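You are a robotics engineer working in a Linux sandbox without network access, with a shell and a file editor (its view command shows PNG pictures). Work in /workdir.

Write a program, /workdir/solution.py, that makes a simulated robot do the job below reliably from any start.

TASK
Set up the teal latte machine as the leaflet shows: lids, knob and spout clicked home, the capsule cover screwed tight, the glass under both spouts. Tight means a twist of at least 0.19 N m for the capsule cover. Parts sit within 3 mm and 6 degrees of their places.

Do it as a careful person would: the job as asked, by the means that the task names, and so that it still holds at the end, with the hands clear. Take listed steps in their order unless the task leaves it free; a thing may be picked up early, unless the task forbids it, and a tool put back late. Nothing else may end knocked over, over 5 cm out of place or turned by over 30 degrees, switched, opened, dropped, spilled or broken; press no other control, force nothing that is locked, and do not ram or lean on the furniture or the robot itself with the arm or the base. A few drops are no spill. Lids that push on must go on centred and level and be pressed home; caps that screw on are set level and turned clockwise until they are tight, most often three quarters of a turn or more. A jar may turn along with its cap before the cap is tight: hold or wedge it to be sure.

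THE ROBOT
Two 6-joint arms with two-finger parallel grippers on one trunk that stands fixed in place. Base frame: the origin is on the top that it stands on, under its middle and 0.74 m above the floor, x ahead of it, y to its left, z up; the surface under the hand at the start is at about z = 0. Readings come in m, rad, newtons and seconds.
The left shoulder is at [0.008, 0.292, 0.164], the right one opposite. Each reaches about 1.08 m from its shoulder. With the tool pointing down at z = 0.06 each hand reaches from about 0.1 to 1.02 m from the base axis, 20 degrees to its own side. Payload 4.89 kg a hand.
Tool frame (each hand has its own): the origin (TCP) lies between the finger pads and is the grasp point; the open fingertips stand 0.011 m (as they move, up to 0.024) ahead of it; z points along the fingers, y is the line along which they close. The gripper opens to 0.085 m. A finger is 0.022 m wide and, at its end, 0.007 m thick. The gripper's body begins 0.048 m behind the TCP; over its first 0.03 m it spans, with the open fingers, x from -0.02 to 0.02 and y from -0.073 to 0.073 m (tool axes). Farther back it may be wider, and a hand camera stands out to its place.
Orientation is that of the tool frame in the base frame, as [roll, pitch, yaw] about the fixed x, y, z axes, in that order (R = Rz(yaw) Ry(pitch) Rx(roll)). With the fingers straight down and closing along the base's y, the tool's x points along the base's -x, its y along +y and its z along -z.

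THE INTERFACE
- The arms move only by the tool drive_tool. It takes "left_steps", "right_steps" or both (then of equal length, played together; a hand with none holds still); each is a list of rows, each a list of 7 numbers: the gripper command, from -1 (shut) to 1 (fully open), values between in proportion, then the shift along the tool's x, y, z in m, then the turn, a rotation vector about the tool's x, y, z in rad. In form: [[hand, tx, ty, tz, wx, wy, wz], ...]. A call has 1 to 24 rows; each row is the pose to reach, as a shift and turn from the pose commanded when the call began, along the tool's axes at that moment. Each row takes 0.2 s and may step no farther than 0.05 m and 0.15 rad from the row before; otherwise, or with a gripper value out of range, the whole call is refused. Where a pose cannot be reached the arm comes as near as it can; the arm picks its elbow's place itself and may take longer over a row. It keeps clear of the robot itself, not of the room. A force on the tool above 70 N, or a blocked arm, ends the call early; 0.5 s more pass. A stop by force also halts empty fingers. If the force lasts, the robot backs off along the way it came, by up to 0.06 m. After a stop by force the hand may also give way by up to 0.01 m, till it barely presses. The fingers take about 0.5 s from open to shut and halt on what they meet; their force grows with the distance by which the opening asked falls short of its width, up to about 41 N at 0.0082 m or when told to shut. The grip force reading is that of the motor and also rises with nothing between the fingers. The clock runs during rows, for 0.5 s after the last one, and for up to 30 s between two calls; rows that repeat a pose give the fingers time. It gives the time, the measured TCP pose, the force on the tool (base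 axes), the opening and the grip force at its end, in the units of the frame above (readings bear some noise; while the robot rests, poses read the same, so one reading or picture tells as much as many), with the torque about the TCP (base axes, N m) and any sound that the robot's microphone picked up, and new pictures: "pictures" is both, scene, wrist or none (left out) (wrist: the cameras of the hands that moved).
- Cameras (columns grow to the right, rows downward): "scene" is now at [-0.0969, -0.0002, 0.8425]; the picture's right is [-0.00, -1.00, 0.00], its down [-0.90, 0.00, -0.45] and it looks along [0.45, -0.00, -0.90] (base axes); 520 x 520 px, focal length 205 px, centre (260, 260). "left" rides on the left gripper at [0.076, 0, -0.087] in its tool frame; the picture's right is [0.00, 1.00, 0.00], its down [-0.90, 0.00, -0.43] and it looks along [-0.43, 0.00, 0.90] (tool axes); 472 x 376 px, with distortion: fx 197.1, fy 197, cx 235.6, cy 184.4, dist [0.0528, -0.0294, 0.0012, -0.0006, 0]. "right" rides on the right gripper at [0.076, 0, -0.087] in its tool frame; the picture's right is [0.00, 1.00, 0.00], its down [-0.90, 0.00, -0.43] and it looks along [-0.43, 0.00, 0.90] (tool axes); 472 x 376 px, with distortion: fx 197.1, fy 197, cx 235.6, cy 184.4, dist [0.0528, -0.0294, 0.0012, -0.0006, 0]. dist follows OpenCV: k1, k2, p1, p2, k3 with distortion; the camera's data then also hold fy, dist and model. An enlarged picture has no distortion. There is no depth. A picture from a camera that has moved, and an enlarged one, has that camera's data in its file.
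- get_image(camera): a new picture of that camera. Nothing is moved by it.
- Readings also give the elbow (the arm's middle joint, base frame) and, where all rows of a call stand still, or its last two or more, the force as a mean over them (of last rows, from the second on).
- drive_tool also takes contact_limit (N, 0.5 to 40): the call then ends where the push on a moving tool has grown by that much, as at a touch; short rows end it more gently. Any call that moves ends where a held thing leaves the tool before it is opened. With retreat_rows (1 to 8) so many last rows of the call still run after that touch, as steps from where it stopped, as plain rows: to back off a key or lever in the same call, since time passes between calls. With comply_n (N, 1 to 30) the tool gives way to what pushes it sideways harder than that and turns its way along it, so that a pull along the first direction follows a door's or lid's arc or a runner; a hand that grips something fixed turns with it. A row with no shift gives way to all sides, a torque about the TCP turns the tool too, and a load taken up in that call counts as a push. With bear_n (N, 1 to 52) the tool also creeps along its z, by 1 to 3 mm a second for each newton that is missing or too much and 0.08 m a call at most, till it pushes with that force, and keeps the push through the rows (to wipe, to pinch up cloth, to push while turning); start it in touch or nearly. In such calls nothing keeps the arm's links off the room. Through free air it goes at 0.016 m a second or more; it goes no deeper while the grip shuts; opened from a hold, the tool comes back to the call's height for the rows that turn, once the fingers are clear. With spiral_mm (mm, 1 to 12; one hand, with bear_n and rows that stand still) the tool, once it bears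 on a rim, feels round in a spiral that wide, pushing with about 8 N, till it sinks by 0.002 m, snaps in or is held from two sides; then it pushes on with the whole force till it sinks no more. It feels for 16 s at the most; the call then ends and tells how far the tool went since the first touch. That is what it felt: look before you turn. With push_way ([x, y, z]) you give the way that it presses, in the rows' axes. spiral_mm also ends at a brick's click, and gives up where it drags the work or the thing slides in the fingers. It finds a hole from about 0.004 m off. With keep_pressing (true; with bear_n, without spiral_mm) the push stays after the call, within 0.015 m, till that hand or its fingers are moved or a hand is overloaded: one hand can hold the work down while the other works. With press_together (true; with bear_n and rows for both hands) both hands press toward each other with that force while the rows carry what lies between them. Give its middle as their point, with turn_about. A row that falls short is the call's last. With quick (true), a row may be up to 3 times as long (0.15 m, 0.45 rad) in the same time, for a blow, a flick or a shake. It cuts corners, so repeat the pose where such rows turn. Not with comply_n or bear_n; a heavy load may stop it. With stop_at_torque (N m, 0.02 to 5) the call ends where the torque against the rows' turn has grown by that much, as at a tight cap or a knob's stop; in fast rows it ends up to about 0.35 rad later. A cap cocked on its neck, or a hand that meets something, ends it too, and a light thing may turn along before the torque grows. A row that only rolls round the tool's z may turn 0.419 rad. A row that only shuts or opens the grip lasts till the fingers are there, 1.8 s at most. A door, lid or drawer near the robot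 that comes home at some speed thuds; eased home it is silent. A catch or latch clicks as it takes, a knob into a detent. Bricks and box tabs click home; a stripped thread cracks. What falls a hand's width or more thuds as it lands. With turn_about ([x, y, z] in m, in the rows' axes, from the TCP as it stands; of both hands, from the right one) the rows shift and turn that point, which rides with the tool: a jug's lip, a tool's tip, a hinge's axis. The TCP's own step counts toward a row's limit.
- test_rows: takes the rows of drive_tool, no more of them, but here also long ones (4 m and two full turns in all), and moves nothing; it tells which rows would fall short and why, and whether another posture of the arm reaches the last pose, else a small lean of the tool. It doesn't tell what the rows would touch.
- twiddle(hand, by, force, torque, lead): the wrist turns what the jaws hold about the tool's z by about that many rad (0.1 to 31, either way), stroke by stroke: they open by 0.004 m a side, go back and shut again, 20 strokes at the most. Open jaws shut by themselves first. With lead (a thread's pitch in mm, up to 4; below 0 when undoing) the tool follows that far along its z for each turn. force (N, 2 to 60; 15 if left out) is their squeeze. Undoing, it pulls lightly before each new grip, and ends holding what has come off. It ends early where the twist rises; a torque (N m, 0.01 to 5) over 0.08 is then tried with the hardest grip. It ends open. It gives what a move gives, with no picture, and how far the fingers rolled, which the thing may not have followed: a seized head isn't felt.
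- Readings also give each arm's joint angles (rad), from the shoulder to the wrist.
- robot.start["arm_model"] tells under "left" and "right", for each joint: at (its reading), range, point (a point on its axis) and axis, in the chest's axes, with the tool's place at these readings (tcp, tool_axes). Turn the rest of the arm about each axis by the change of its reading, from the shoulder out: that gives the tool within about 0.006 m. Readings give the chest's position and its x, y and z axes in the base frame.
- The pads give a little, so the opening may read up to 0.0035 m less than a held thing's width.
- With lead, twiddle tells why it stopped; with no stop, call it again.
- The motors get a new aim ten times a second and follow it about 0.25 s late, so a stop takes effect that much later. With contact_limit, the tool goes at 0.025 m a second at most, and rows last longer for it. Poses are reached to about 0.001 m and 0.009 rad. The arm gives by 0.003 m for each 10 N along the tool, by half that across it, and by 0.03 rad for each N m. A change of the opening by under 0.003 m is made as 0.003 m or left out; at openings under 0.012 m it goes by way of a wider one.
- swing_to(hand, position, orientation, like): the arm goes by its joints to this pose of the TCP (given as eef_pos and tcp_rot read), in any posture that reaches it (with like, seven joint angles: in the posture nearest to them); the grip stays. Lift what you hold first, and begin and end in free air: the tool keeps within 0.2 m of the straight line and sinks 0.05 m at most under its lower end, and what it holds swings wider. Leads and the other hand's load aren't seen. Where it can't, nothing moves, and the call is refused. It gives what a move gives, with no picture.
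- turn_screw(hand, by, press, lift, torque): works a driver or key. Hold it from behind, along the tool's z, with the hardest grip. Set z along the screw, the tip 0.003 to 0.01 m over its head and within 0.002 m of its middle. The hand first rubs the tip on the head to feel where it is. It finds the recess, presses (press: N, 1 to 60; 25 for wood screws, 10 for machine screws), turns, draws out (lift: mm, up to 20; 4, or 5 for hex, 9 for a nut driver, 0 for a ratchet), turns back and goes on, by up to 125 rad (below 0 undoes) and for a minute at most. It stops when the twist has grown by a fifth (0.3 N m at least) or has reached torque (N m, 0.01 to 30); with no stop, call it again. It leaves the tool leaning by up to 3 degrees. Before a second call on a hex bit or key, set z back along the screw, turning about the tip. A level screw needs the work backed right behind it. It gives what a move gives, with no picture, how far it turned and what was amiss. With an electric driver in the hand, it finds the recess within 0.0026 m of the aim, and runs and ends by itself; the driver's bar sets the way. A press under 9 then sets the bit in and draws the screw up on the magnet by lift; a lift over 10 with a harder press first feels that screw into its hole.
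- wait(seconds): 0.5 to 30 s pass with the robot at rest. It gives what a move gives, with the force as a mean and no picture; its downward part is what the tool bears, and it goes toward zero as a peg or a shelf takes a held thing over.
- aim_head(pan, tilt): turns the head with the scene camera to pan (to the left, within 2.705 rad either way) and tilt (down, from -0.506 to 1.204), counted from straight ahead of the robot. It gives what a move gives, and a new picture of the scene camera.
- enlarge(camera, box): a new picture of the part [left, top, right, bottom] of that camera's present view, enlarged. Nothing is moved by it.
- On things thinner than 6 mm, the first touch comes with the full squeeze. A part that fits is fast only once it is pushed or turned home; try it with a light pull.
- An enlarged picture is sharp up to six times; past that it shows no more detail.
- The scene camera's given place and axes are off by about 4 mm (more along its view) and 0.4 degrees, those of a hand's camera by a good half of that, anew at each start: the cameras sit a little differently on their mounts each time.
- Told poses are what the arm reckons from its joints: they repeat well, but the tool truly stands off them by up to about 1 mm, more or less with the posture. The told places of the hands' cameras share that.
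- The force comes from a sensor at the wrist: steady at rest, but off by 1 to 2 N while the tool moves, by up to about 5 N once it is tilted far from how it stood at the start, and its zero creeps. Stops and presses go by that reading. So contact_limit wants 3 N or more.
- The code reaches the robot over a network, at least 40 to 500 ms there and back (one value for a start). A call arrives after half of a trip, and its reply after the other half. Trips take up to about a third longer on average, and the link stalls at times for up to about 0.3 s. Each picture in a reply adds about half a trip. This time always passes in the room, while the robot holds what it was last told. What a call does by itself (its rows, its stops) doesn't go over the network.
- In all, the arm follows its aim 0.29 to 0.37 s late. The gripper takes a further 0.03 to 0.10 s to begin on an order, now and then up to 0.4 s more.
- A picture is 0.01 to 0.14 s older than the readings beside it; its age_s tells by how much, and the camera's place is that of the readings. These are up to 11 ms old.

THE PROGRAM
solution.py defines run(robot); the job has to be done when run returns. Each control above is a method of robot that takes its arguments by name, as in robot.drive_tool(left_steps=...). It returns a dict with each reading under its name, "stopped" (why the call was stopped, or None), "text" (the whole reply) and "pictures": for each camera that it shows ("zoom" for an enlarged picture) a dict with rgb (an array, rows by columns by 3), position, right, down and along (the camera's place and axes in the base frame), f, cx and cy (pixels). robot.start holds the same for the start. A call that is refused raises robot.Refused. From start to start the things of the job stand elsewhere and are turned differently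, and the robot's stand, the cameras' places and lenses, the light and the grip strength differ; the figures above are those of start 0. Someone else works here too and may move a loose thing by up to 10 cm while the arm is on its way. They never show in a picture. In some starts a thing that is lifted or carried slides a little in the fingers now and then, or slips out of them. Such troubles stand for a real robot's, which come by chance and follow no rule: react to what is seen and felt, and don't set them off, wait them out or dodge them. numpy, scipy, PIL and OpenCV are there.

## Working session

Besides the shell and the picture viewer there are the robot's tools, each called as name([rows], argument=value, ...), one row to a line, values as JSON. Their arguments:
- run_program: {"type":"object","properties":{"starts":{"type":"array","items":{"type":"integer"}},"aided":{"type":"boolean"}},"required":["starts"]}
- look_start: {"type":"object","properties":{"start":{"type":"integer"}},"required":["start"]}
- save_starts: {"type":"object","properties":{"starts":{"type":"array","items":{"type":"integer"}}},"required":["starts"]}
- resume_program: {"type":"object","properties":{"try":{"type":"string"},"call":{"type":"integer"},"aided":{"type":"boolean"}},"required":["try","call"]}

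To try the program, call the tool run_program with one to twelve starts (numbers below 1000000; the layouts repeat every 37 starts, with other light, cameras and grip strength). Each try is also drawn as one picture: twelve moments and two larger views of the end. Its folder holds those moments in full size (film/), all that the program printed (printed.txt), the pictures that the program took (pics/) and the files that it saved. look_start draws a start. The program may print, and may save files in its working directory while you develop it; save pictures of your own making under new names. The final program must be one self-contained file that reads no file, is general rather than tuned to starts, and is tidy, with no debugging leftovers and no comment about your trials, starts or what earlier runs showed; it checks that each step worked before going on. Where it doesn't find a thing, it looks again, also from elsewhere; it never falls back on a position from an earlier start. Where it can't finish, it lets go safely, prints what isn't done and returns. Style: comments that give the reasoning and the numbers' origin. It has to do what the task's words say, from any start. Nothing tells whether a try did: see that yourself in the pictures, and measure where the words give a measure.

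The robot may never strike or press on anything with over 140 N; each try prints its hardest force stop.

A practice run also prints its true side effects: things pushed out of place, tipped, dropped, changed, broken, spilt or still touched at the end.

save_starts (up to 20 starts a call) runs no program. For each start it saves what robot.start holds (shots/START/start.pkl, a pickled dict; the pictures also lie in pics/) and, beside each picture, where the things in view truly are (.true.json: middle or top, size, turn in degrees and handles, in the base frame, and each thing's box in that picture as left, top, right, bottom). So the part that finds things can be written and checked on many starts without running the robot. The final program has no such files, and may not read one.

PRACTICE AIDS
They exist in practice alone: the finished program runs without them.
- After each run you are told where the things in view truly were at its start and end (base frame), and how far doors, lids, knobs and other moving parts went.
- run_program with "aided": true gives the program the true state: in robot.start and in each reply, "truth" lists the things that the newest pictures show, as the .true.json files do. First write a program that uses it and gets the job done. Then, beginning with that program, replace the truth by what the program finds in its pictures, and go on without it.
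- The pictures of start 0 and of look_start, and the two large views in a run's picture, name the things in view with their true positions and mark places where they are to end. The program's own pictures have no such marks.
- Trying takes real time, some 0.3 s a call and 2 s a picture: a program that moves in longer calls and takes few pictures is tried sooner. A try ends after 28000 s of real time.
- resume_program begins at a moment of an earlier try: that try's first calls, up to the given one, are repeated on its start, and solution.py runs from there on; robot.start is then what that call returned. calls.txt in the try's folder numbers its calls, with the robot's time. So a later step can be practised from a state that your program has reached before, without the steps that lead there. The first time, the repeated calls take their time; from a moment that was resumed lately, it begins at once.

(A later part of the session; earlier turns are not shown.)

```bash
cd /workdir && cat src/d_view.py src/e_find.py
```

```text
# ----------------------------------------------------- pictures and fitting

# What an edge counts that is out of sight: about as much as one that meets something by chance.
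UNSEEN = .25
CHANCE = np.random.default_rng(0)


class View:
    """An enlarged picture, which has no distortion, with its camera.

    'told' is the camera's pose as the robot reckons it; 'mount' (shared by all views of
    that camera) holds the correction for how it really sits. What may hide an edge is listed in
    'places' (the things, as far as they are known), in 'screens' (the hands, as shape and
    pose) and in 'balls' (the arms, as x, y, z and radius).
    """

    def __init__(self, picture, told, mount, places, screens, balls):
        self.rgb, self.size = picture['rgb'], np.array(picture['rgb'].shape[1::-1])
        self.f, self.centre = picture['f'], np.array([picture['cx'], picture['cy']]) - .5
        self.told, self.mount, self.places, self.screens, self.balls = told, mount, places, screens, balls
        self._slopes = {}

    @property
    def pose(self):
        return self.told @ nudge(self.mount)

    def shrunk(self, factor):
        cx, cy = (self.centre + .5) * factor
        rgb = cv2.resize(self.rgb, None, fx=factor, fy=factor, interpolation=cv2.INTER_AREA)
        return View(dict(rgb=rgb, f=self.f * factor, cx=cx, cy=cy),
                    self.told, self.mount, self.places, self.screens, self.balls)

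    def pixels(self, in_camera):
        return in_camera[..., :2] / np.maximum(in_camera[..., 2:], 1e-3) * self.f + self.centre

    def project(self, points):
        return self.pixels(apply(inv(self.pose), points))

    def inside(self, pixels, border=3):
        return ((pixels > border) & (pixels < self.size - 1 - border)).all(-1)

    def tints(self, blur, black):
        """Log brightness, log(red / green) and log(blue / green): alike in light and in shade.

        'black' is added first, to keep the grain of dark places down.
        """
        light = cv2.GaussianBlur(np.log(self.rgb.astype(np.float32) + black), (0, 0), blur)
        return np.dstack([light.mean(2), light[..., ::2] - light[..., 1:2]])

    def slopes(self, blur):
        """The tints' gradients at this blur, along x and then along y, each in units of its own grain."""
        if blur not in self._slopes:
            image = self.tints(blur, 25)
            gx, gy = cv2.Sobel(image, -1, 1, 0), cv2.Sobel(image, -1, 0, 1)
            grain = np.percentile(np.hypot(gx[::3, ::3], gy[::3, ::3]), 35, axis=(0, 1))
            grain = np.float32(math.sqrt(3) * np.maximum(grain, np.array([.012, .004, .004]) / blur))
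            self._slopes[blur] = np.dstack([gx / grain, gy / grain])
        return self._slopes[blur]

    def crests(self):
        """For each of eight directions, how firm an edge across it lies within a pixel or two."""
        gx, gy = np.dsplit(self.slopes(1.2), 2)
        xx, xy, yy = (gx * gx).sum(2), (gx * gy).sum(2), (gy * gy).sum(2)
        out = np.zeros((8, *xx.shape), np.float32)
        for k in range(8):
            c, s = math.cos(k * math.pi / 8), math.sin(k * math.pi / 8)
            strength = np.sqrt(np.maximum(3 * (c * c * xx + 2 * c * s * xy + s * s * yy) - 2 * (xx + yy), 0))
            crest = firmness(strength) * (strength > .92 * cv2.dilate(strength, None))
            out[k] = cv2.blur(cv2.dilate(crest, None), (3, 3))
        out[:, [0, -1]] = out[:, :, [0, -1]] = UNSEEN
        return out

    def roughly_met(self, in_camera, normals, weight):
        """The share of these edge samples that lie on a crest, for each row of their points in the camera's frame."""
        column, row = np.clip(np.rint(self.pixels(np.float32(in_camera))), 0, self.size - 1).astype(int).T
        direction = np.rint(np.arctan2(normals[:, 1], normals[:, 0]) * 8 / math.pi).astype(int) % 8
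        return weight @ self.crests[direction[:, None], row, column] / weight.sum()

    def response(self, pixels, normals, tone, blur, averaged):
        """How strong an edge across these normals is at these pixels (rows by columns).

        Some edges are averaged over five places along them, which halves the grain.
        """
        steps = [averaged * normals[..., ::-1] * (k, -k) for k in (-6, -3, 0, 3, 6)]
        g = sum(cv2.remap(self.slopes(blur), (pixels + step).astype(np.float32), None, cv2.INTER_LINEAR)
                for step in steps) * np.where(averaged, .4, .2)
        nx, ny = normals[..., :1], normals[..., 1:]
        across = g[..., :3] * nx + g[..., 3:] * ny
        along = g[..., 3:] * nx - g[..., :3] * ny
        strength = np.sqrt(np.maximum((across ** 2 - 2 * along ** 2).sum(-1), 0))
        return np.where(tone * across.sum(-1) < 0, 0, strength)

    def hidden(self, in_camera, own=None):
        """Which of these points of the camera's frame lie behind something other than their own shape."""
        pose = self.pose
        middles, rays = apply(inv(pose), self.balls[:, :3]), unit(in_camera)
        along = rays @ middles.T
        hidden = ((along > 0) & (along < np.linalg.norm(in_camera, axis=1)[:, None])
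                  & ((middles ** 2).sum(1) - along ** 2 < self.balls[:, 3] ** 2)).any(1)
        for screen, place in self.screens + [(thing.shape, place) for thing, place in self.places.items()]:
            if screen.solids and screen.solids is not getattr(own, 'solids', None) and not hidden.all():
                there = inv(place) @ pose
                hidden[~hidden] = screen.hides(apply(there, in_camera[~hidden]), there[:3, 3], 1.2 * MM)
        return hidden

    def facing(self, shape, seen):
        """The samples of a shape that face the camera; their points in its frame, normals in the picture, weights.

        'seen' is the shape's pose in the camera's frame.
        """
        s = shape.samples[shape.shown(inv(seen)[:3, 3])]
        points = apply(seen, s[:, :3])
        step = self.pixels(apply(seen, s[:, :3] + 1e-4 * s[:, 3:6])) - self.pixels(points)
        # An edge that runs towards the camera is foreshortened, and counts for less.
        share = np.minimum(np.linalg.norm(step, axis=1) * np.abs(points[:, 2]) / self.f / 1e-4, 1)
        # So do marks on a face that is seen at a grazing angle, since they crowd together.
        squarely = np.abs((unit(points) @ seen[:3, :3] * s[:, 6:9]).sum(1))
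        share *= np.where((s[:, 6:9] == s[:, 9:12]).all(1), np.minimum(squarely / .3, 1), 1)
        keep = share > .25
        return s[keep], points[keep], unit(step[keep])[:, ::-1] * (1, -1), (share * s[:, 14])[keep]

    def edges(self, shape, seen):
        """Those of the facing samples that show in the picture; their pixels, normals, depths and weights."""
        s, points, normals, weight = self.facing(shape, seen)
        pixels = self.pixels(points)
        keep = self.inside(pixels) & (points[:, 2] > .03)
        keep[keep] = ~self.hidden(points[keep], shape)
        return s[keep], pixels[keep], normals[keep], points[keep, 2], weight[keep]


def firmness(strength):
    """0 for grain, towards 1 for any true edge: strong edges must not outvote faint ones."""
    return strength ** 2 / (strength ** 2 + 9)


def match(view, shape, seen, reach):
    """Pair each edge sample with the likeliest edge of the picture within reach (m) of it."""
    s, pixels, normals, depth, weight = view.edges(shape, seen)
    if len(s) < 4:
        return None
    scale = view.f / np.median(depth)
    span = max(2.5, reach * scale)
    offsets = np.linspace(-span, span, 2 * min(30, int(2 * span)) + 1)
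    probe = pixels[:, None] + normals[:, None] * offsets[:, None]
    # The edges of clear things are always faint. Others are averaged where they run straight for 24 pixels.
    averaged = shape.clear | (s[:, 15] * scale > 24)
    strength = view.response(probe, normals[:, None], s[:, 13:14], 1.2 if span < 12 else 2., averaged[:, None, None])
    left, middle, right = strength[:, :-2], strength[:, 1:-1], strength[:, 2:]
    merit = ((middle >= left) & (middle > right)) * firmness(middle) * middle ** .25
    merit = merit * np.exp(-(offsets[1:-1] / span) ** 2 * 1.5)
    row, best = np.arange(len(s)), merit.argmax(1)
    a, b, c = left[row, best], middle[row, best], right[row, best]
    peak = np.clip((a - c) / np.minimum(2 * (a - 2 * b + c), -1e-6), -.5, .5)
    offset = offsets[best + 1] + peak * (offsets[1] - offsets[0])
    return dict(points=s[:, :3], normals=normals, found=pixels + normals * offset[:, None],
                metres=depth / view.f, full=weight, weight=weight * firmness(b) * (merit[row, best] > 0))


def fit(terms, spread, reaches, start=0.):
    """Move the parameters from their start till the shapes' edges lie on those of the pictures.

    terms: (view, shape, function from the parameters to the shape's pose in the camera's frame).
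    spread: how large each parameter is expected to be. reaches: the shrinking search width, in mm.
    Gives the parameters and the share of the edges that were met.
    """
    x = np.zeros(len(spread)) + start
    for reach in reaches:
        pairs = [(view, seen, match(view, shape, seen(x), reach * MM)) for view, shape, seen in terms]
        pairs = [pair for pair in pairs if pair[2]]
        if not pairs:
            return x, 0.

        def gaps(x):
            return np.concatenate([((view.pixels(apply(seen(x), m['points'])) - m['found'])
                                    * m['normals']).sum(1) * m['metres'] for view, seen, m in pairs])

        weight, full, metres = (np.concatenate([m[key] for _, _, m in pairs])
                                for key in ('weight', 'full', 'metres'))
        gap = gaps(x)
        slope = np.array([(gaps(x + step) - gap) / 1e-3 for step in np.diag(spread * 1e-3)]).T
        # Neighbouring samples err together, hence the generous 0.6 mm for each.
        noise = np.maximum(.6 * MM, metres)
        here, change = x / spread, np.zeros(len(x))
        for _ in range(6):
            width = np.maximum(reach * .3 * MM, .6 * metres)
            w = weight / (1 + ((gap + slope @ change) / width) ** 2) ** 2 / noise ** 2
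            normal = slope.T @ (slope * w[:, None]) + np.eye(len(x))
            change = -np.linalg.solve(normal, slope.T @ (w * gap) + here)
        x = x + change * spread
    met = np.exp(-(gaps(x) / np.maximum(.7 * MM, 1.3 * metres)) ** 2)
    return x, float((weight * met).sum() / full.sum())


def refit(view, shape, pose, spread, reaches=(5, 3, 2, 1.2, .8, .8), about=None):
    """A shape's pose by this view, and the share of its edges that it shows there.

    The spread counts in the shape's own frame, or in the frame 'about'.
    """
    about = pose if about is None else about
    seen, rest = inv(view.pose) @ about, inv(about) @ pose
    x, met = fit([(view, shape, lambda x: seen @ nudge(x) @ rest)], spread, reaches)
    return about @ nudge(x) @ rest, met


def visible(view, shape, pose):
    """The share of a shape's edges, of those that face the camera, that nothing hides or cuts off."""
    seen = inv(view.pose) @ pose
    return len(view.edges(shape, seen)[0]) / max(1, len(view.facing(shape, seen)[0]))


def hunt(view, shape, pose, spread, about):
    """The few shifts and turns, of thousands within this spread, that bring most of a shape's edges together."""
    s, _, normals, depth, weight = view.edges(shape, inv(view.pose) @ pose)
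    if len(s) < 8:
        return []
    some = np.s_[::1 + len(s) // 100]
    points, seen = apply(inv(about) @ pose, s[some, :3]), inv(view.pose) @ about
    best = np.zeros((1, 6))
    # Each round scatters less widely round the best of the last, and looks at a finer picture (pixels to the mm).
    for scatter, fineness, kept in ((1, .7, 24), (.3, 1, 14), (.12, 1.6, 6)):
        coarse = view.shrunk(min(1., fineness / MM * np.median(depth) / view.f))
        tries = np.vstack([best, *(best[:, None] + CHANCE.normal(0, scatter, (len(best), 4000 // len(best), 6)))])
        steps = tries * spread
        moved = points @ Rotation.from_rotvec(-steps[:, 3:]).as_matrix() + steps[:, None, :3]
        merits = coarse.roughly_met(apply(seen, moved), normals[some], weight[some]) - .003 * (tries ** 2).sum(1)
        chosen = []
        for _ in range(kept):
            chosen.append(merits.argmax())
            merits[((moved[:, ::5] - moved[chosen[-1], ::5]) ** 2).sum(2).mean(1) < (2 * MM) ** 2] = -1
        best = tries[chosen]
    return best * spread


def seek(view, shape, pose, spreads, about, doubt=.04):
    """A shape's pose by a sharp view, and the share of its edges met.

    It is expected within the first spread of this pose, but may lie anywhere within the second. A plain fit
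    would then settle on a neighbouring edge, such as the grid's next slot or a shadow's rim. A far pose
    has to beat the near one by the share 'doubt'.
    """
    def shown(there):
        return view.edges(shape, inv(view.pose) @ there)[4].sum() + 1

    def worth(found, met):
        """Nothing is gained by hiding edges, and of two fits that are alike the nearer is the likelier."""
        stray = np.linalg.norm(apply(found, shape.hull) - apply(pose, shape.hull), axis=1).mean()
        return UNSEEN + (met - UNSEEN) * min(1., shown(found) / shown(pose)) - 5 * stray

    near, far = spreads
    plain = refit(view, shape, pose, near, (2.5, 1.5, 1, .8, .8), about)
    rivals = [refit(view, shape, there @ inv(about) @ pose, np.maximum(near, far / 3), (1.5, 1, .8, .8), there)
              for there in (about @ nudge(x) for x in hunt(view, shape, pose, far, about))]
    return max([plain] + rivals, key=lambda result: worth(*result) + doubt * (result is plain))


# ---------------------------------------------------------- finding things

# The job's share of the bench, in cells of 1 cm.
CELLS = np.array([(x, y, 0) for x in np.arange(-.03, .7, .01) for y in np.arange(-.54, .63, .01)])
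# Hues as log(red / green) and log(blue / green), less those of the bench's top in the same
# picture. That takes out the light and the camera's colour cast.
HUES = [('bench', 0, 0), ('clear', .03, .06), ('grey', .15, .12), ('cream', .19, .02), ('teal', -.3, .15),
        ('teal', -.1, .16), ('brown', .36, -.23), ('brown', .58, -.45), ('purple', .6, .85)]
# A shape that lies right has 0.6 to 0.9 of its edges met, one that lies wrong less than half.
SEEN = .5
# The merit of a right guess is 0.5 to 0.8; a wrong one gets near that only on another thing, which that then claims.
FOUND = .45
# How far a first guess may be off: shift (m) and turn (rad) in level axes, the camera's own errors included.
GUESSED = np.array([5, 5, 1.5, .3, .3, 4]) * MM_DEG
# The same, as a rule and at the worst, by a camera whose mount is known: on the bench, and stuck in a hole or a seat.
ON_BENCH = np.array([[4, 4, .7, .15, .15, 3], [6, 6, .3, 0, 0, 5]]) * MM_DEG
STUCK = np.array([[3, 3, .7, 1.5, 1.5, 3], [3, 3, .7, 2.5, 2.5, 5]]) * MM_DEG
# Just let go in its seat. Between the pads, with y from one to the other; a round head may also roll there.
LET_GO = np.array([[2, 2, 1.5, 1.5, 1.5, 2], [4, 4, 3, 4, 4, 4]]) * MM_DEG
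IN_HAND = np.array([[.4, .6, .5, .4, .3, .5], [4, .6, 5, .6, 5, .6]]) * MM_DEG
BY_ITS_HEAD = np.array([[.4, .6, .5, .4, .3, .5], [4, .6, 5, 2, 3, 4]]) * MM_DEG
# Closing in on a seat: the whole machine, and then the host with its play.
AS_A_WHOLE, WITH_PLAY = np.array([[1.5, 1.5, .7, .15, .15, .7], [1, 1, .4, .1, .1, .7]]) * MM_DEG


def without(places, *things):
    return {thing: pose for thing, pose in places.items() if thing not in things}


def at(image, pixels):
    return image[np.rint(pixels[:, 1]).astype(int), np.rint(pixels[:, 0]).astype(int)]


class Search:
    """One view, made ready for trying a thing at many places: its hues, and its edges where nothing known shows."""

    def __init__(self, view):
        # The tolerances below, which count in pixels, suit at most 0.9 of them to the millimetre.
        sight = np.r_[(view.size / 2 - view.centre) / view.f, 1]
        scale = view.f * max(-sight @ view.pose[2, :3], .3) / view.pose[2, 3]
        self.view = view = view.shrunk(min(1., 900 / scale))
        self.cells = CELLS[clearance(CELLS + 3 * MM * UP, without(view.places, BENCH)) > 8 * MM]
        self.open = self.unexplained()
        hues = view.tints(1.2, 8)[..., 1:]
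        bare = at(hues, self.showing(0)[1])
        bare = bare[::1 + len(bare) // 400]
        # The bench's top has one hue all over, so that is the commonest.
        alike = np.linalg.norm(bare[:, None] - bare, axis=2) < .03
        bench = np.median(bare[alike[alike.sum(1).argmax()]], 0) if len(bare) else 0
        self.hue = self.open * np.argmin([((hues - bench - np.float32(hue[1:])) ** 2).sum(2) for hue in HUES], 0)
        view.crests[:, ~self.open] = UNSEEN

    def unexplained(self):
        """The pixels that show neither the robot nor a thing that is known."""
        view = self.view
        columns, rows = view.size // 4
        grid = (np.dstack(np.meshgrid(range(columns), range(rows))).reshape(-1, 2) + .5) * view.size / (columns, rows)
        rays = np.c_[(grid - view.centre) / view.f, np.ones(len(grid))]
        depths = view.pose[2, 3] / np.maximum(-rays @ view.pose[2, :3], .2)
        free = np.uint8(~view.hidden(rays * depths[:, None])).reshape(rows, columns)
        free = cv2.resize(free, tuple(view.size), interpolation=cv2.INTER_NEAREST) > 0
        free[[0, -1]] = free[:, [0, -1]] = False
        return free

    def showing(self, height):
        """The points at this height over the free cells that show in the view, with their pixels and depths."""
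        points = self.cells + height * UP
        in_camera = apply(inv(self.view.pose), points)
        pixels = self.view.pixels(in_camera)
        keep = self.view.inside(pixels) & (in_camera[:, 2] > .05)
        keep[keep] = at(self.open, pixels[keep])
        return points[keep], pixels[keep], in_camera[keep, 2]

    def blobs(self, thing, height, radius, fill):
        """The points at this height where a patch of about the thing's size has its colours, the likeliest first.

        A thin thing fills only so much of the patch.
        """
        points, pixels, depths = self.showing(height)
        sums = cv2.integral(np.uint8(np.isin(self.hue, [k for k, hue in enumerate(HUES) if hue[0] in thing.colours])))

        def share(reach):
            half = np.maximum(reach * self.view.f / depths, 1.5)[:, None]
            low, high = (np.clip(np.rint(pixels + side * half), 0, self.view.size) for side in (-1, 1))
            a, b, c, d = (at(sums, np.c_[x[:, 0], y[:, 1]]) for x in (low, high) for y in (low, high))
            return (a - b - c + d) / (high - low).prod(1)

        # A wall has the colour all round, a part only in the middle.
        merits = share(.45 * radius) + share(.8 * radius) - 1.5 * share(2 * radius)
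        for _ in range(6):
            if merits.max(initial=0) < .3 * fill:
                return
            best = points[merits.argmax()]
            yield best
            merits[np.linalg.norm(points - best, axis=1) < max(.8 * radius, .025)] = 0

    def guesses(self, thing, rest, yaws, spot=None):
        """(share of its edges that are roughly met, pose) for a thing that rests in this way, the best first.

        It is tried round this spot, or else wherever its colours show.
        """
        hull = apply(rest, thing.shape.hull)
        middle = (hull.min(0) + hull.max(0)) / 2
        radius = np.hypot(*(hull - middle)[:, :2].T).max()
        fill = min(1., .8 * cv2.contourArea(cv2.convexHull(np.float32(hull[:, :2] / radius))))
        step, reach = max(2.5 * MM, radius / 40), max(.02, .5 * radius)
        steps = np.arange(-reach, reach + MM, step)
        camera, out = inv(self.view.pose), []
        offsets = np.array([(x, y, 0) for x in steps for y in steps])
        for blob in self.blobs(thing, middle[2], radius, fill) if spot is None else [spot]:
            best = 0, None
            for yaw in np.arange(yaws[0], yaws[1] + 1e-3, min(2.2 * step / radius, 20 * DEG)):
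                pose = standing(*blob[:2], yaw) @ shift(-middle[0], -middle[1]) @ rest
                _, points, normals, weight = self.view.facing(thing.shape, camera @ pose)
                some = np.s_[::1 + len(points) // 80]
                met = self.view.roughly_met(points[some] + offsets[:, None] @ camera[:3, :3].T, normals[some], weight[some])
                best = max(best, (met.max(), shift(*offsets[met.argmax()]) @ pose), key=lambda guess: guess[0])
            out.append(best)
        return sorted(out, key=lambda guess: -guess[0])


def middle_of(thing, pose):
    """A level frame in the middle of a thing."""
    return shift(*apply(pose, thing.shape.hull).mean(0))


def kept_level(thing, pose, found):
    """The pose, slid and turned over what it stands on as far as it was found to be."""
    before, after = middle_of(thing, pose), middle_of(thing, found)
    return standing(*after[:2, 3], yaw_of(found @ inv(pose)), before[2, 3]) @ inv(before) @ pose


def judge(views, thing, pose):
    """A thing's pose by the best of these views, the share of its edges that they meet, and how much they show.

    The last is 1 for each sharp view of the whole thing.
    """
    shares = np.array([visible(view, thing.shape, pose) for view in views])
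    # A view is sharp with 0.8 pixels to the millimetre, or with 40 across the thing.
    scales = np.array([view.f / norm(view.pose[:3, 3] - pose[:3, 3]) for view in views])
    weights = shares ** 2 * np.minimum(1, scales * max(1 / 800, thing.radius / 60))
    best = [k for k in np.argsort(-weights)[:3] if shares[k] > .4]
    if not best:
        return pose, 0., 0.
    reaches = max(7, 60 * thing.radius), 5, 3, 2, 1.2
    fits = [refit(views[k], thing.shape, pose, GUESSED, reaches, middle_of(thing, pose)) for k in best]
    met = np.average([met for _, met in fits], weights=weights[best])
    return kept_level(thing, pose, fits[0][0]), met, weights[best].sum()


def merit(met, shown):
    """The share of a thing's edges that are met, drawn towards chance where little of it shows."""
    return (met * shown + UNSEEN * .2) / (shown + .2)


def candidates(rests, views):
    """(merit, thing, pose) for all that looks like a thing in one of its rests, the best first."""
    guesses, judged = [], []
    for search in map(Search, views):
        for thing, rest, yaws in rests:
            guesses += [(rough, thing, pose) for rough, pose in search.guesses(thing, rest, yaws)[:3] if rough > .3]
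    for _, thing, pose in sorted(guesses, key=lambda guess: -guess[0]):
        if not any(other is thing and alike(thing, pose, found) for _, other, found in judged):
            found, met, shown = judge(views, thing, pose)
            judged.append((merit(met, shown), thing, found))
    return sorted(judged, key=lambda candidate: -candidate[0])


def locate(view, thing, pose):
    """A thing's pose by a sharp view, from a guess up to 12 mm off, and the share of its edges met."""
    if not on_bench(thing, pose):
        return seek(view, thing.shape, pose, STUCK, middle_of(thing, pose))
    found, met = seek(view, thing.shape, pose, ON_BENCH, middle_of(thing, pose))
    return kept_level(thing, pose, found), met


def identify(view, rests, hunch):
    """(merit, thing, pose) for the thing, in one of its rests, that best explains a sharp view of a hunch's place."""
    def fitted(guesses):
        fits = [(thing, *locate(view, thing, pose)) for thing, pose in guesses]
        return [(merit(met, visible(view, thing.shape, pose) ** 2), thing, pose, met)
                for thing, pose, met in fits if vacant(thing, pose, view.places)]

    def evidence(rival):
        """The edges that are met beyond what a wrong attitude meets. Most things that fall stay upright."""
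        _, thing, pose, met = rival
        return view.edges(thing.shape, inv(view.pose) @ pose)[4].sum() * (met - .35) * (1 if fallen(pose) else 1.15)

    search, spot = Search(view), middle_of(*hunch)[:3, 3]
    guesses = sorted(((rough, thing, pose) for thing, rest, yaws in rests
                      for rough, pose in search.guesses(thing, rest, yaws, spot)), key=lambda guess: -guess[0])
    rivals = fitted([hunch] + [guess[1:] for guess in guesses[:5]])
    _, best, *_ = max(rivals, key=lambda rival: rival[0], default=(0, None))
    # The share of edges that are met would favour an attitude that shows nothing but an outline.
    rivals += fitted([(thing, pose) for _, thing, pose in guesses[5:] if thing is best])
    return max((rival for rival in rivals if rival[1] is best), key=evidence, default=(0, *hunch))[:3]


def alike(thing, a, b):
    step = inv(a) @ b
    return norm(step[:3, 3]) < 5 * MM and lean_of(step) < .2 and abs(wrap(yaw_of(step), thing.period or 1e-9)) < .1


def on_bench(thing, pose):
    return thing.shape.heights(pose)[0] < 3.5 * MM


def fallen(pose):
    return lean_of(pose) > 45 * DEG


def vacant(thing, pose, places):
    """Whether none of these things stands on the bench where this one would."""
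    points = np.vstack([thing.shape.hull, [frame[:3, 3] for frame, _ in thing.shape.blocks]])
    others = {other: there for other, there in without(places, BENCH, ROOM).items() if on_bench(other, there)}
    return not on_bench(thing, pose) or clearance(apply(pose, points), others).min() > -3 * MM
```

```bash
cd /workdir && cat src/f_arm.py src/g_cell.py
```

```text
# ------------------------------------------------------------------- arms

class Arm:
    """The kinematics of one arm, elbow up, with the lengths of robot.start['arm_model'].

    The left arm is the mirror image of the right one, so both are worked out as a right arm.
    """
    UPPER, FORE, SHOULDER, ASIDE, WRIST, TOOL = .425, .392, .164, .134, .1, .2421
    # The joints' ranges less a reserve, and off the stretched elbow and the flat wrist, where small steps
    # of the tool ask for large ones of the joints. A tighter elbow would fold the wrist onto the shoulder.
    LOW = np.array([-2.9, -1.6, .3, -1.05, .4, -2.97])
    HIGH = np.array([2.9, 1.9, 2.74, 4.65, 2.74, 2.97])
    # Radii of the balls of links(): column, shoulder, upper arm, elbow, forearm, wrist.
    RADII = np.repeat([.078, .066, .058, .066, .048, .05], [3, 3, 6, 4, 6, 8])
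    # Towards things, each long link counts as thick all along as the housings at its ends.
    BULK = np.maximum(RADII, np.repeat([0, .086, 0, .082, 0, .076, 0], [4, 1, 1, 6, 3, 8, 7]))

    def __init__(self, base):
        self.mirror = np.array([1., -np.sign(base[1]), 1.])
        self.base = np.array([base[0], -abs(base[1]), self.SHOULDER])
        # The balls are rough, so the links keep this much more away from things.
        self.margin = 3 * MM

    @staticmethod
    def _plane(pan):
        return np.c_[np.cos(pan), np.sin(pan), 0 * pan], np.c_[-np.sin(pan), np.cos(pan), 0 * pan]

    def solve(self, poses):
        """Joint angles for each of these tool poses; NaN where there are none."""
        poses = np.reshape(poses, (-1, 4, 4))
        x, z, tcp = (poses[:, :3, k] * self.mirror for k in (0, 2, 3))
        wrist = tcp - self.TOOL * z - self.base
        with np.errstate(invalid='ignore'):
            pan = np.arctan2(wrist[:, 1], wrist[:, 0]) - np.arcsin(self.ASIDE / np.hypot(*wrist[:, :2].T))
            ahead, side = self._plane(pan)
            link = unit(np.cross(z, side))
            end = wrist - self.WRIST * link
            far, high = (end * ahead).sum(1), end[:, 2]
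            elbow = np.arccos((far ** 2 + high ** 2 - self.UPPER ** 2 - self.FORE ** 2) / (2 * self.UPPER * self.FORE))
            lift = np.arctan2(far, high) - np.arctan2(self.FORE * np.sin(elbow), self.UPPER + self.FORE * np.cos(elbow))
            pitch = lift + elbow + math.pi / 2 - np.arctan2((link * ahead).sum(1), link[:, 2])
            roll = np.arctan2((x * np.cross(link, z)).sum(1), -(x * link).sum(1))
            joints = np.c_[pan, lift, elbow, wrap(pitch - 1.8) + 1.8, np.arccos((z * side).sum(1)), roll]
        joints[~((joints > self.LOW) & (joints < self.HIGH)).all(1)] = np.nan
        return joints

    def links(self, joints):
        """The tool poses, and the middles of the balls that fill the links, for these joints."""
        pan, lift, elbow, pitch, swing, roll = np.reshape(joints, (-1, 6)).T
        ahead, side = self._plane(pan)

        def leaning(angle):
            return np.sin(angle)[:, None] * ahead + np.cos(angle)[:, None] * UP

        upper, fore = self.UPPER * leaning(lift), self.FORE * leaning(lift + elbow)
        link = leaning(lift + elbow + math.pi / 2 - pitch)
        z = np.cos(swing)[:, None] * side + np.sin(swing)[:, None] * np.cross(side, link)
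        x = np.sin(roll)[:, None] * np.cross(link, z) - np.cos(roll)[:, None] * link
        end = upper + fore + self.ASIDE * side
        wrist = end + self.WRIST * link
        balls = ([0 * side + UP * d for d in (-.13, -.06, .01)] + [side * d for d in (.07, .138, .158)]
                 + [upper * k / 7 + .138 * side for k in range(1, 7)] + [upper + side * d for d in (.158, .11, .06, .01)]
                 + [upper + fore * k / 7 + .007 * side for k in range(1, 7)]
                 + [end - side * d for d in (.127, .09, .05)] + [end + link * d for d in (-.02, .04)]
                 + [wrist + z * d for d in (-.02, .02, .05)])
        poses = np.tile(np.eye(4), (len(pan), 1, 1))
        x, z = x * self.mirror, z * self.mirror
        poses[:, :3] = np.dstack([x, np.cross(z, x), z, (self.base + wrist) * self.mirror + self.TOOL * z])
        return poses, (self.base + np.stack(balls, 1)) * self.mirror


def carried(poses, points):
    """These points of the tool frame, for each of the poses."""
    return points[:, :3] @ poses[:, :3, :3].transpose(0, 2, 1) + poses[:, None, :3, 3]


def block_gaps(points, frame, size):
    """Distance from each point to a block with rounded upright corners; negative inside."""
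    local = np.abs((points - frame[:3, 3]) @ frame[:3, :3]) - size[:3]
    x, y, z = local[..., 0] + size[3], local[..., 1] + size[3], local[..., 2]
    side = np.hypot(np.maximum(x, 0), np.maximum(y, 0)) + np.minimum(np.maximum(x, y), 0) - size[3]
    return np.hypot(np.maximum(side, 0), np.maximum(z, 0)) + np.minimum(np.maximum(side, z), 0)


def blocks_of(places):
    return [(pose @ frame, size) for thing, pose in places.items() for frame, size in thing.shape.blocks]


def clearance(points, places):
    """Distance from each point to the nearest of these things."""
    return np.min([np.ones(points.shape[:-1])] + [block_gaps(points, *block) for block in blocks_of(places)], axis=0)


def ball_gaps(middles, radii, others, other_radii):
    """The least gap between two sets of balls, for each row."""
    squares = ((middles ** 2).sum(-1)[..., None] + (others ** 2).sum(-1)[..., None, :]
               - 2 * middles @ np.swapaxes(others, -1, -2))
    return (np.sqrt(np.maximum(squares, 0)) - radii[:, None] - other_radii).min((-1, -2))


def small_steps(postures):
    return np.vstack([np.linspace(a, b, 2 + int(np.abs(b - a).max() / .025)) for a, b in zip(postures, postures[1:])])


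class Space:
    """The room that one arm has, among the things at their places and beside the other arm."""
    FAR = .05

    def __init__(self, arm, places, other, other_joints):
        """With other_joints None, the other arm counts only with its fixed column."""
        self.arm = arm
        self.blocks = blocks_of(places)
        poses, links = other.links(np.zeros(6) if other_joints is None else other_joints)
        body = hand_balls(.085)[1]
        count = 3 if other_joints is None else None
        self.other = np.vstack([links[0], carried(poses, body)[0], poses[0, :3, 3]])[:count]
        # The robot itself refuses to come close to its other arm.
        self.other_radii = np.r_[other.RADII, body[:, 3], .055][:count] + .02
        # The shoulder sweeps low round the column. No way leads past a tall thing that stands there.
        swings = np.arange(-100, 101) * .025
        shoulders = arm.links(np.outer(arm.joints[0] + swings, (1, 0, 0, 0, 0, 0)))[1][:, 3:6]
        gaps = (clearance(shoulders, places) - arm.BULK[3:6]).min(1)
        blocked = swings[gaps < min(6 * MM, gaps[100] - MM)]
        self.pans = arm.joints[0] + np.r_[blocked[blocked < 0].max(initial=-9), blocked[blocked > 0].min(initial=9)]

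    def gaps(self, joints, width, load=None, landing=False):
        """The least free distance (FAR at the most, -1 out of reach) in each posture.

        load is (part, its pose in the tool). In landing, the fingers may come down close to
        what lies under them.
        """
        joints = np.reshape(joints, (-1, 6))
        gaps = np.full(len(joints), -1.)
        valid = np.isfinite(joints).all(1) & (joints[:, 0] > self.pans[0]) & (joints[:, 0] < self.pans[1])
        if not valid.any():
            return gaps
        poses, links = self.arm.links(joints[valid])
        fingers, body = hand_balls(round(width, 3))
        if load:
            hull = apply(load[1], load[0].shape.hull)
            fingers = np.vstack([fingers, np.c_[hull, np.full(len(hull), 2 * MM)]])
        groups = [(links[:, 6:], self.arm.BULK[6:] + self.arm.margin, False),
                  (carried(poses, body), body[:, 3], False), (carried(poses, fingers), fingers[:, 3], landing)]
        least = np.minimum(self.FAR, ball_gaps(links[:, 6:], self.arm.RADII[6:] + 4 * MM, self.other, self.other_radii))
        for middles, radii, lands in groups:
            centre, lowest = middles.mean(1), (middles[..., 2] - radii).min(1)
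            extent = (np.linalg.norm(middles - centre[:, None], axis=2) + radii).max(1)
            for frame, size in self.blocks:
                rows = block_gaps(centre, frame, size) - extent < least
                if lands:
                    rows &= lowest < frame[2, 3] + np.abs(frame[2, :3]) @ size[:3] - MM
                if rows.any():
                    least[rows] = np.minimum(least[rows], (block_gaps(middles[rows], frame, size) - radii).min(1))
        for middles, radii, _ in groups[1:]:
            least = np.minimum(least, ball_gaps(middles, radii, self.other, self.other_radii))
            least = np.minimum(least, ball_gaps(middles, radii, links[:, :20], self.arm.RADII[:20] + .01))
        folded = ball_gaps(links[:, 22:], self.arm.RADII[22:], links[:, :12], self.arm.RADII[:12] + .022)
        gaps[valid] = np.minimum(least, folded)
        return gaps

    def line_gaps(self, lines, width):
        """The least gap along each of these chains of tool poses, which lead to a part or away from it."""
        joints = self.arm.solve(lines).reshape(len(lines), -1, 6)
        # A jump of a joint means that the wrist would have to unwind on the way.
        joints[~(np.abs(np.diff(joints, axis=1)).max((1, 2), initial=0) < 1)] = np.nan
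        return self.gaps(joints, width, landing=True).reshape(len(lines), -1).min(1)

    def route(self, start, goal, width, load=None, floor=0., patience=200):
        """Joint angles, in small steps, of a free way between two postures; or None.

        The lowest way straight over the things, and over the floor, comes first: a load that
        slips then falls least far.
        """
        ends = np.array([start, goal])
        tight = self.gaps(ends, width, load) - 1.5 * MM
        if not np.isfinite(ends).all() or tight[1] < -1.5 * MM:
            return None
        poses = self.arm.links(ends)[0]

        def free(postures):
            """Away from its ends a way keeps 20 mm clear of everything."""
            away = np.linalg.norm(self.arm.links(postures)[0][:, None, :3, 3] - poses[:, :3, 3], axis=2)
            needed = np.minimum(.02, (tight + .1 * np.maximum(away - .03, 0)).min(1))
            return self.gaps(postures, width, load) >= needed

        def climb(end, height):
            """The postures up from one end; a tilted hand may first draw back from under something."""
            pose = poses[end]
            rise = max(0, height - pose[2, 3]) * UP
            back = -.05 * unit(pose[:3, 2] * (1, 1, 0)) + min(.02, rise[2]) * UP
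            for first in (rise / 4, back):
                way = np.vstack([ends[end], self.arm.solve([shift(*first + (rise - first[2] * UP) * k / 3) @ pose
                                                            for k in range(4)])])
                if np.isfinite(way).all() and free(small_steps(way)).all():
                    return way
            return ends[end:end + 1]

        for height in np.arange(max(floor, poses[:, 2, 3].min()), .56, .04):
            way = small_steps([*climb(0, height), *climb(1, height)[::-1]])
            if free(way[::4]).all() and free(way).all():
                return way
        return self.roam([list(climb(end, .3)) for end in (0, 1)], free, patience)

    def roam(self, stems, free, patience):
        """Grow a tree of free ways from each stem, towards chance postures, till the two meet."""
        trees = [[stem[:k + 1] for k in range(len(stem))] for stem in stems]

        def grow(tree, target):
            way = min(tree, key=lambda way: norm((way[-1] - target) * (1, 1, 1, .5, .5, .2)))
            steps = small_steps([way[-1], target])
            count = int(np.argmin(np.r_[free(steps), False]))
            if count == len(steps) or count > 4:
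                tree.append(way + [steps[-1 if count == len(steps) else count - 3]])
            return count == len(steps)

        for attempt in range(patience):
            stray = CHANCE.normal(0, (.4, .35, .45, .25, .25, .6))
            # The wrist makes up for shoulder and elbow, so that the hand stays about as level as it is.
            stray[3] += stray[1] + stray[2]
            target = stems[0][-1] + (stems[1][-1] - stems[0][-1]) * CHANCE.uniform() + stray
            first, second = trees[::1 if attempt % 2 else -1]
            grow(first, np.clip(target, self.arm.LOW + .1, self.arm.HIGH - .1))
            if grow(second, first[-1][-1]):
                way, kept = trees[0][-1] + trees[1][-1][::-1], [0]
                while kept[-1] < len(way) - 1:
                    kept.append(next(k for k in range(len(way) - 1, kept[-1], -1)
                                     if k == kept[-1] + 1 or free(small_steps([way[kept[-1]], way[k]])).all()))
                return small_steps([way[k] for k in kept])
        return None


# -------------------------------------------------------------- the robot

class Trouble(Exception):
    """A step has not worked; the text tells what was seen or felt."""


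class Hand(Arm):
    """An arm with its latest readings, its camera, and what it holds: (part, its pose in the tool)."""

    def __init__(self, side, start):
        super().__init__(start['arm_model'][side]['point'][0])
        self.side = side
        self.opening = .085
        self.load = None
        self.read(start)
        self.camera = Camera(start['pictures'][side], self.pose)

    def read(self, reply):
        self.pose = shift(*reply[self.side + '_eef_pos'])
        self.pose[:3, :3] = Rotation.from_euler('xyz', reply[self.side + '_tcp_rot']).as_matrix()
        self.joints = np.delete(reply[self.side + '_joint angles'], 2)
        self.width = float(np.clip(reply[self.side + '_gripper_width'], 0, .085))
        self.force = np.array(reply[self.side + '_contact_force'], float)

    @property
    def load_pose(self):
        return self.pose @ self.load[1]

    @property
    def pads_yaw(self):
        """The heading of the pads' faces, across the line along which they close."""
        return math.atan2(-self.pose[0, 1], self.pose[1, 1])

    def carrying_to(self, pose):
        """The tool pose that brings the load to this pose."""
        return pose @ inv(self.load[1])


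class Camera:
    """A camera's lens and whole picture, and how it rides on its carrier: as told, and the correction to that."""

    def __init__(self, picture, carrier):
        self.whole = {key: picture[key] for key in ('rgb', 'f', 'cx', 'cy')}
        told = shift(*picture['position'])
        told[:3, :3] = Rotation.from_matrix(np.transpose([picture[k] for k in ('right', 'down', 'along')])).as_matrix()
        self.on_carrier = inv(carrier) @ told
        self.mount = np.zeros(6)


def eased(length):
    """Stops from 0 to 1 along a way that is this many full steps long, slower at both ends.

    The last stop comes twice: the arm lags by a third of a second, and readings are wanted at rest.
    """
    speeds = [min(1., .35 * (k + 1)) for k in range(int(length / 2) + 3)]
    count = next(n for n in range(1, len(speeds) + 1) if 2 * sum(speeds[:n]) >= length)
    steps = np.array(speeds[:count] + speeds[count - 1::-1] + [0])
    return np.cumsum(steps) / steps.sum()


class Cell:
    """The robot, and where the things are thought to be."""

    def __init__(self, robot):
        self.robot = robot
        self.hands = [Hand('left', robot.start), Hand('right', robot.start)]
        self.scene = Camera(robot.start['pictures']['scene'], np.eye(4))
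        self.places = {BENCH: np.eye(4), MAST: np.eye(4)}
        self.seated = []
        # The parts that have fallen at some time, and so may lie in any attitude.
        self.dropped = set()
        # (thing, pose) for where a missing thing may be: still to be looked at, and looked at in vain.
        self.hunches, self.tried = [], []
        # Where to search first. The arms' feet hide most from the scene camera.
        self.trail = [hand.base * hand.mirror for hand in self.hands]
        # Whether the part in work has clicked home or has been screwed tight.
        self.fast = False
        # After one hard stop, every move is made slowly and ends at a touch.
        self.wary = False

    def call(self, control, **arguments):
        try:
            reply = getattr(self.robot, control)(**arguments)
        except self.robot.Refused as refusal:
            raise Trouble(f'{control} was refused: {refusal}') from refusal
        for hand in self.hands:
            if hand.side + '_eef_pos' in reply:
                hand.read(reply)
        self.fast |= 'snap' in reply['text']
        self.wary |= 'passed its limit' in str(reply['stopped'])
        for hand in self.hands:
            stop = str(hand.side + '_steps' in arguments and reply['stopped'])
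            hand.margin += .012 * ('on something' in stop)
            # Shut on a load, the fingers stand some 8 mm wider than they are asked to.
            if hand.load and ('left the tool' in stop or hand.width < hand.opening + MM):
                part, pose, hand.load = hand.load[0], hand.load_pose, None
                # It has fallen into its seat, if it was over that, or else onto the bench.
                seat = self.places[part.host] @ part.seat if part.host in self.places else np.eye(4)
                over = norm(seat[:2, 3] - pose[:2, 3]) < .03
                self.dropped.add(part)
                self.lose(part, standing(*pose[:2, 3], yaw_of(pose), over * seat[2, 3]))
                raise Trouble(f'the {part.name} has slipped out of the fingers')
        return reply

    def other(self, hand):
        return self.hands[hand is self.hands[0]]

    def missing(self):
        held = [hand.load[0] for hand in self.hands if hand.load]
        return [thing for thing in (MACHINE, BLOCK, *PARTS) if thing not in (*self.places, *self.seated, *held)]

    def attitudes(self, things):
        """(thing, rest, span of headings) for each way in which these things may stand or lie.

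        Much looks nearly the same turned by half, so each half turn counts as a way of its own.
        """
        return [(thing, rest, (start, min(start + math.pi, last))) for thing in things
                for rest, (first, last) in thing.rests + thing.falls * (thing in self.dropped)
                for start in np.arange(first, max(last, first + DEG), math.pi)]

    def lose(self, thing, pose):
        """Give up a thing's place, with those of the parts on it, and search from this pose on."""
        stuck = [part for part in IN_BLOCK if part not in self.seated]
        for lost in (thing, *{MACHINE: self.seated, BLOCK: stuck}.get(thing, ())):
            self.places.pop(lost, None)
        self.hunches.append((thing, pose))
        self.trail = [pose[:3, 3]]

    def open_hunches(self):
        """The hunches that are still worth a look; the block's holes count among them."""
        holes = [(part, self.places[BLOCK] @ hole) for part, hole in IN_BLOCK.items()
                 if BLOCK in self.places and part not in self.dropped]
        return [(thing, pose) for thing, pose in holes + self.hunches
                if thing in self.missing() and vacant(thing, pose, self.places)
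                and not any(other is thing and alike(thing, pose, there) for other, there in self.tried)]

    def with_seated(self, places):
        """Add to these places those of the parts that sit on the machine."""
        for part in self.seated:
            if part.host in places:
                places.setdefault(part, places[part.host] @ part.seat)
        return places

    def space(self, hand, beside=True):
        """The hand's room among all that is known or suspected, with the other arm beside it or not."""
        places = self.with_seated({**dict(self.open_hunches()[::-1]), **self.places})
        return Space(hand, places, self.other(hand), self.other(hand).joints if beside else None)

    def drive(self, hand, poses, **options):
        """Play these tool poses as rows. Gives the last reply, at the first stop at the latest."""
        origin = hand.pose
        for first in range(0, len(poses), 24):
            steps = [inv(origin) @ pose for pose in poses[first:first + 24]]
            rows = [[hand.opening / .0425 - 1, *map(float, step[:3, 3]), *map(float, rotvec(step))] for step in steps]
            reply = self.call('drive_tool', **{hand.side + '_steps': rows}, **options)
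            if reply['stopped']:
                break
            origin = origin @ steps[-1]
        return reply

    def line(self, hand, goal, step=.02, **options):
        """Go straight to the goal, by at most this step (m) a row."""
        way = inv(hand.pose) @ goal
        length = max(norm(way[:3, 3]) / step, norm(rotvec(way)) / .1)
        return self.drive(hand, [between(hand.pose, goal, share) for share in eased(length)], **options)

    def go(self, hand, goal, step=.02, **options):
        """Go straight to the goal, where nothing should be in the way."""
        self.arrive(hand, goal, self.line(hand, goal, step, **(self.guard() | options)))

    def guard(self):
        """15 N is well above what the wrist's sensor is off by in a tilted, moving hand."""
        return dict(contact_limit=15) if self.wary else {}

    def arrive(self, hand, goal, reply):
        if reply['stopped']:
            raise Trouble(f'the {hand.side} hand was {reply["stopped"].split(";")[0]}')
        if norm(hand.pose[:3, 3] - goal[:3, 3]) > .01:
            raise Trouble(f'the {hand.side} hand fell short of its goal')

    def settle(self, hand, goal, point=(0, 0, 0), within=.2 * MM):
        """Work off what the joints' play leaves between the goal and this point of the tool."""
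        for _ in range(4):
            if norm((apply(goal, point) - apply(hand.pose, point))[:2]) < within:
                break
            self.go(hand, goal)

    def jaws(self, hand, opening):
        hand.opening = float(np.clip(opening, 0, .085))
        self.drive(hand, [hand.pose] * 2)

    def route(self, hand, joints, patience=200):
        """While a thing's place isn't known, the hand keeps above the tallest."""
        return self.space(hand).route(hand.joints, joints, hand.width, hand.load, .25 * bool(self.missing()), patience)

    def gets_to(self, hand, postures):
        """Go to the first of these postures to which there is a free way, and tell whether there was one."""
        for joints in postures:
            if np.abs(joints - hand.joints).max() < .01:
                return True
            if (way := self.route(hand, joints)) is not None:
                self.follow(hand, way, self.guard())
                return True
        return False

    def travel(self, hand, goal, feeling=0.):
        """Go to this tool pose by a way that is clear of everything. The planner has found one before, by chance.

        Within the distance 'feeling' of the goal the hand goes slowly and stops at a touch.
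        """
        way = self.route(hand, hand.solve(goal)[0], 1000)
        if way is None:
            raise Trouble(f'no free way for the {hand.side} hand')
        points = hand.links(way)[0][:, :3, 3]
        near = np.argmax(np.linalg.norm(points - points[-1], axis=1) < feeling) if feeling else len(way)
        for stretch, guard in ((way[:near + 1], self.guard()), (way[near:], dict(contact_limit=8))):
            if len(stretch) > 1:
                self.follow(hand, stretch, guard)

    def follow(self, hand, way, guard):
        poses = hand.links(way)[0]
        # Rows may step 0.05 m and 0.15 rad; a load is carried more gently.
        lengths = [max(norm(b[:3, 3] - a[:3, 3]) / (.03 if hand.load else .04), norm(rotvec(inv(a) @ b)) / .125)
                   for a, b in zip(poses, poses[1:])]
        along = np.r_[0, np.cumsum(lengths)]
        stops = eased(along[-1]) * along[-1]
        rows = hand.links(np.transpose([np.interp(stops, along, q) for q in way.T]))[0]
        self.arrive(hand, poses[-1], self.drive(hand, rows, **guard))

    def outlook(self, hand, joints=None, picture=None):
        """What this hand's camera (None: the scene camera) has in sight, as the arm stands or with these joints.

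        Without a picture it serves to work out what would show.
        """
        camera, carrier, shapes, balls = hand.camera if hand else self.scene, np.eye(4), [], []
        for each in self.hands:
            supposed = each is hand and joints is not None
            poses, links = each.links(joints if supposed else each.joints)
            pose = poses[0] if supposed else each.pose
            carrier = pose if each is hand else carrier
            balls.append(np.c_[links[0], each.RADII])
            shapes.append((hand_shape(round(each.width, 3)), pose))
            if each.load:
                shapes.append((each.load[0].shape, pose @ each.load[1]))
        return View(picture or camera.whole, carrier @ camera.on_carrier, camera.mount,
                    self.places, shapes, np.vstack(balls))

    def look(self, hand, points, margin=.012):
        """A picture by this hand's camera (None: the scene camera), enlarged to these points and a margin (m)."""
        view = self.outlook(hand)
        in_camera = apply(inv(view.pose), points)
        pixels, pad = view.pixels(in_camera), margin * view.f / max(in_camera[:, 2].min(), .05)
        low, high = np.clip(pixels.min(0) - pad, 0, view.size), np.clip(pixels.max(0) + pad, 0, view.size)
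        # Enlarging by more than six shows no more detail.
        span = view.size * np.clip(((high - low) / view.size).max(), 1 / 6, 1)
        corner = np.clip((low + high - span) / 2, 0, view.size - span)
        box = [int(round(edge)) for edge in (*corner, *(corner + span))]
        reply = self.call('enlarge', camera=hand.side if hand else 'scene', box=box)
        return self.outlook(hand, picture=reply['pictures']['zoom'])
```

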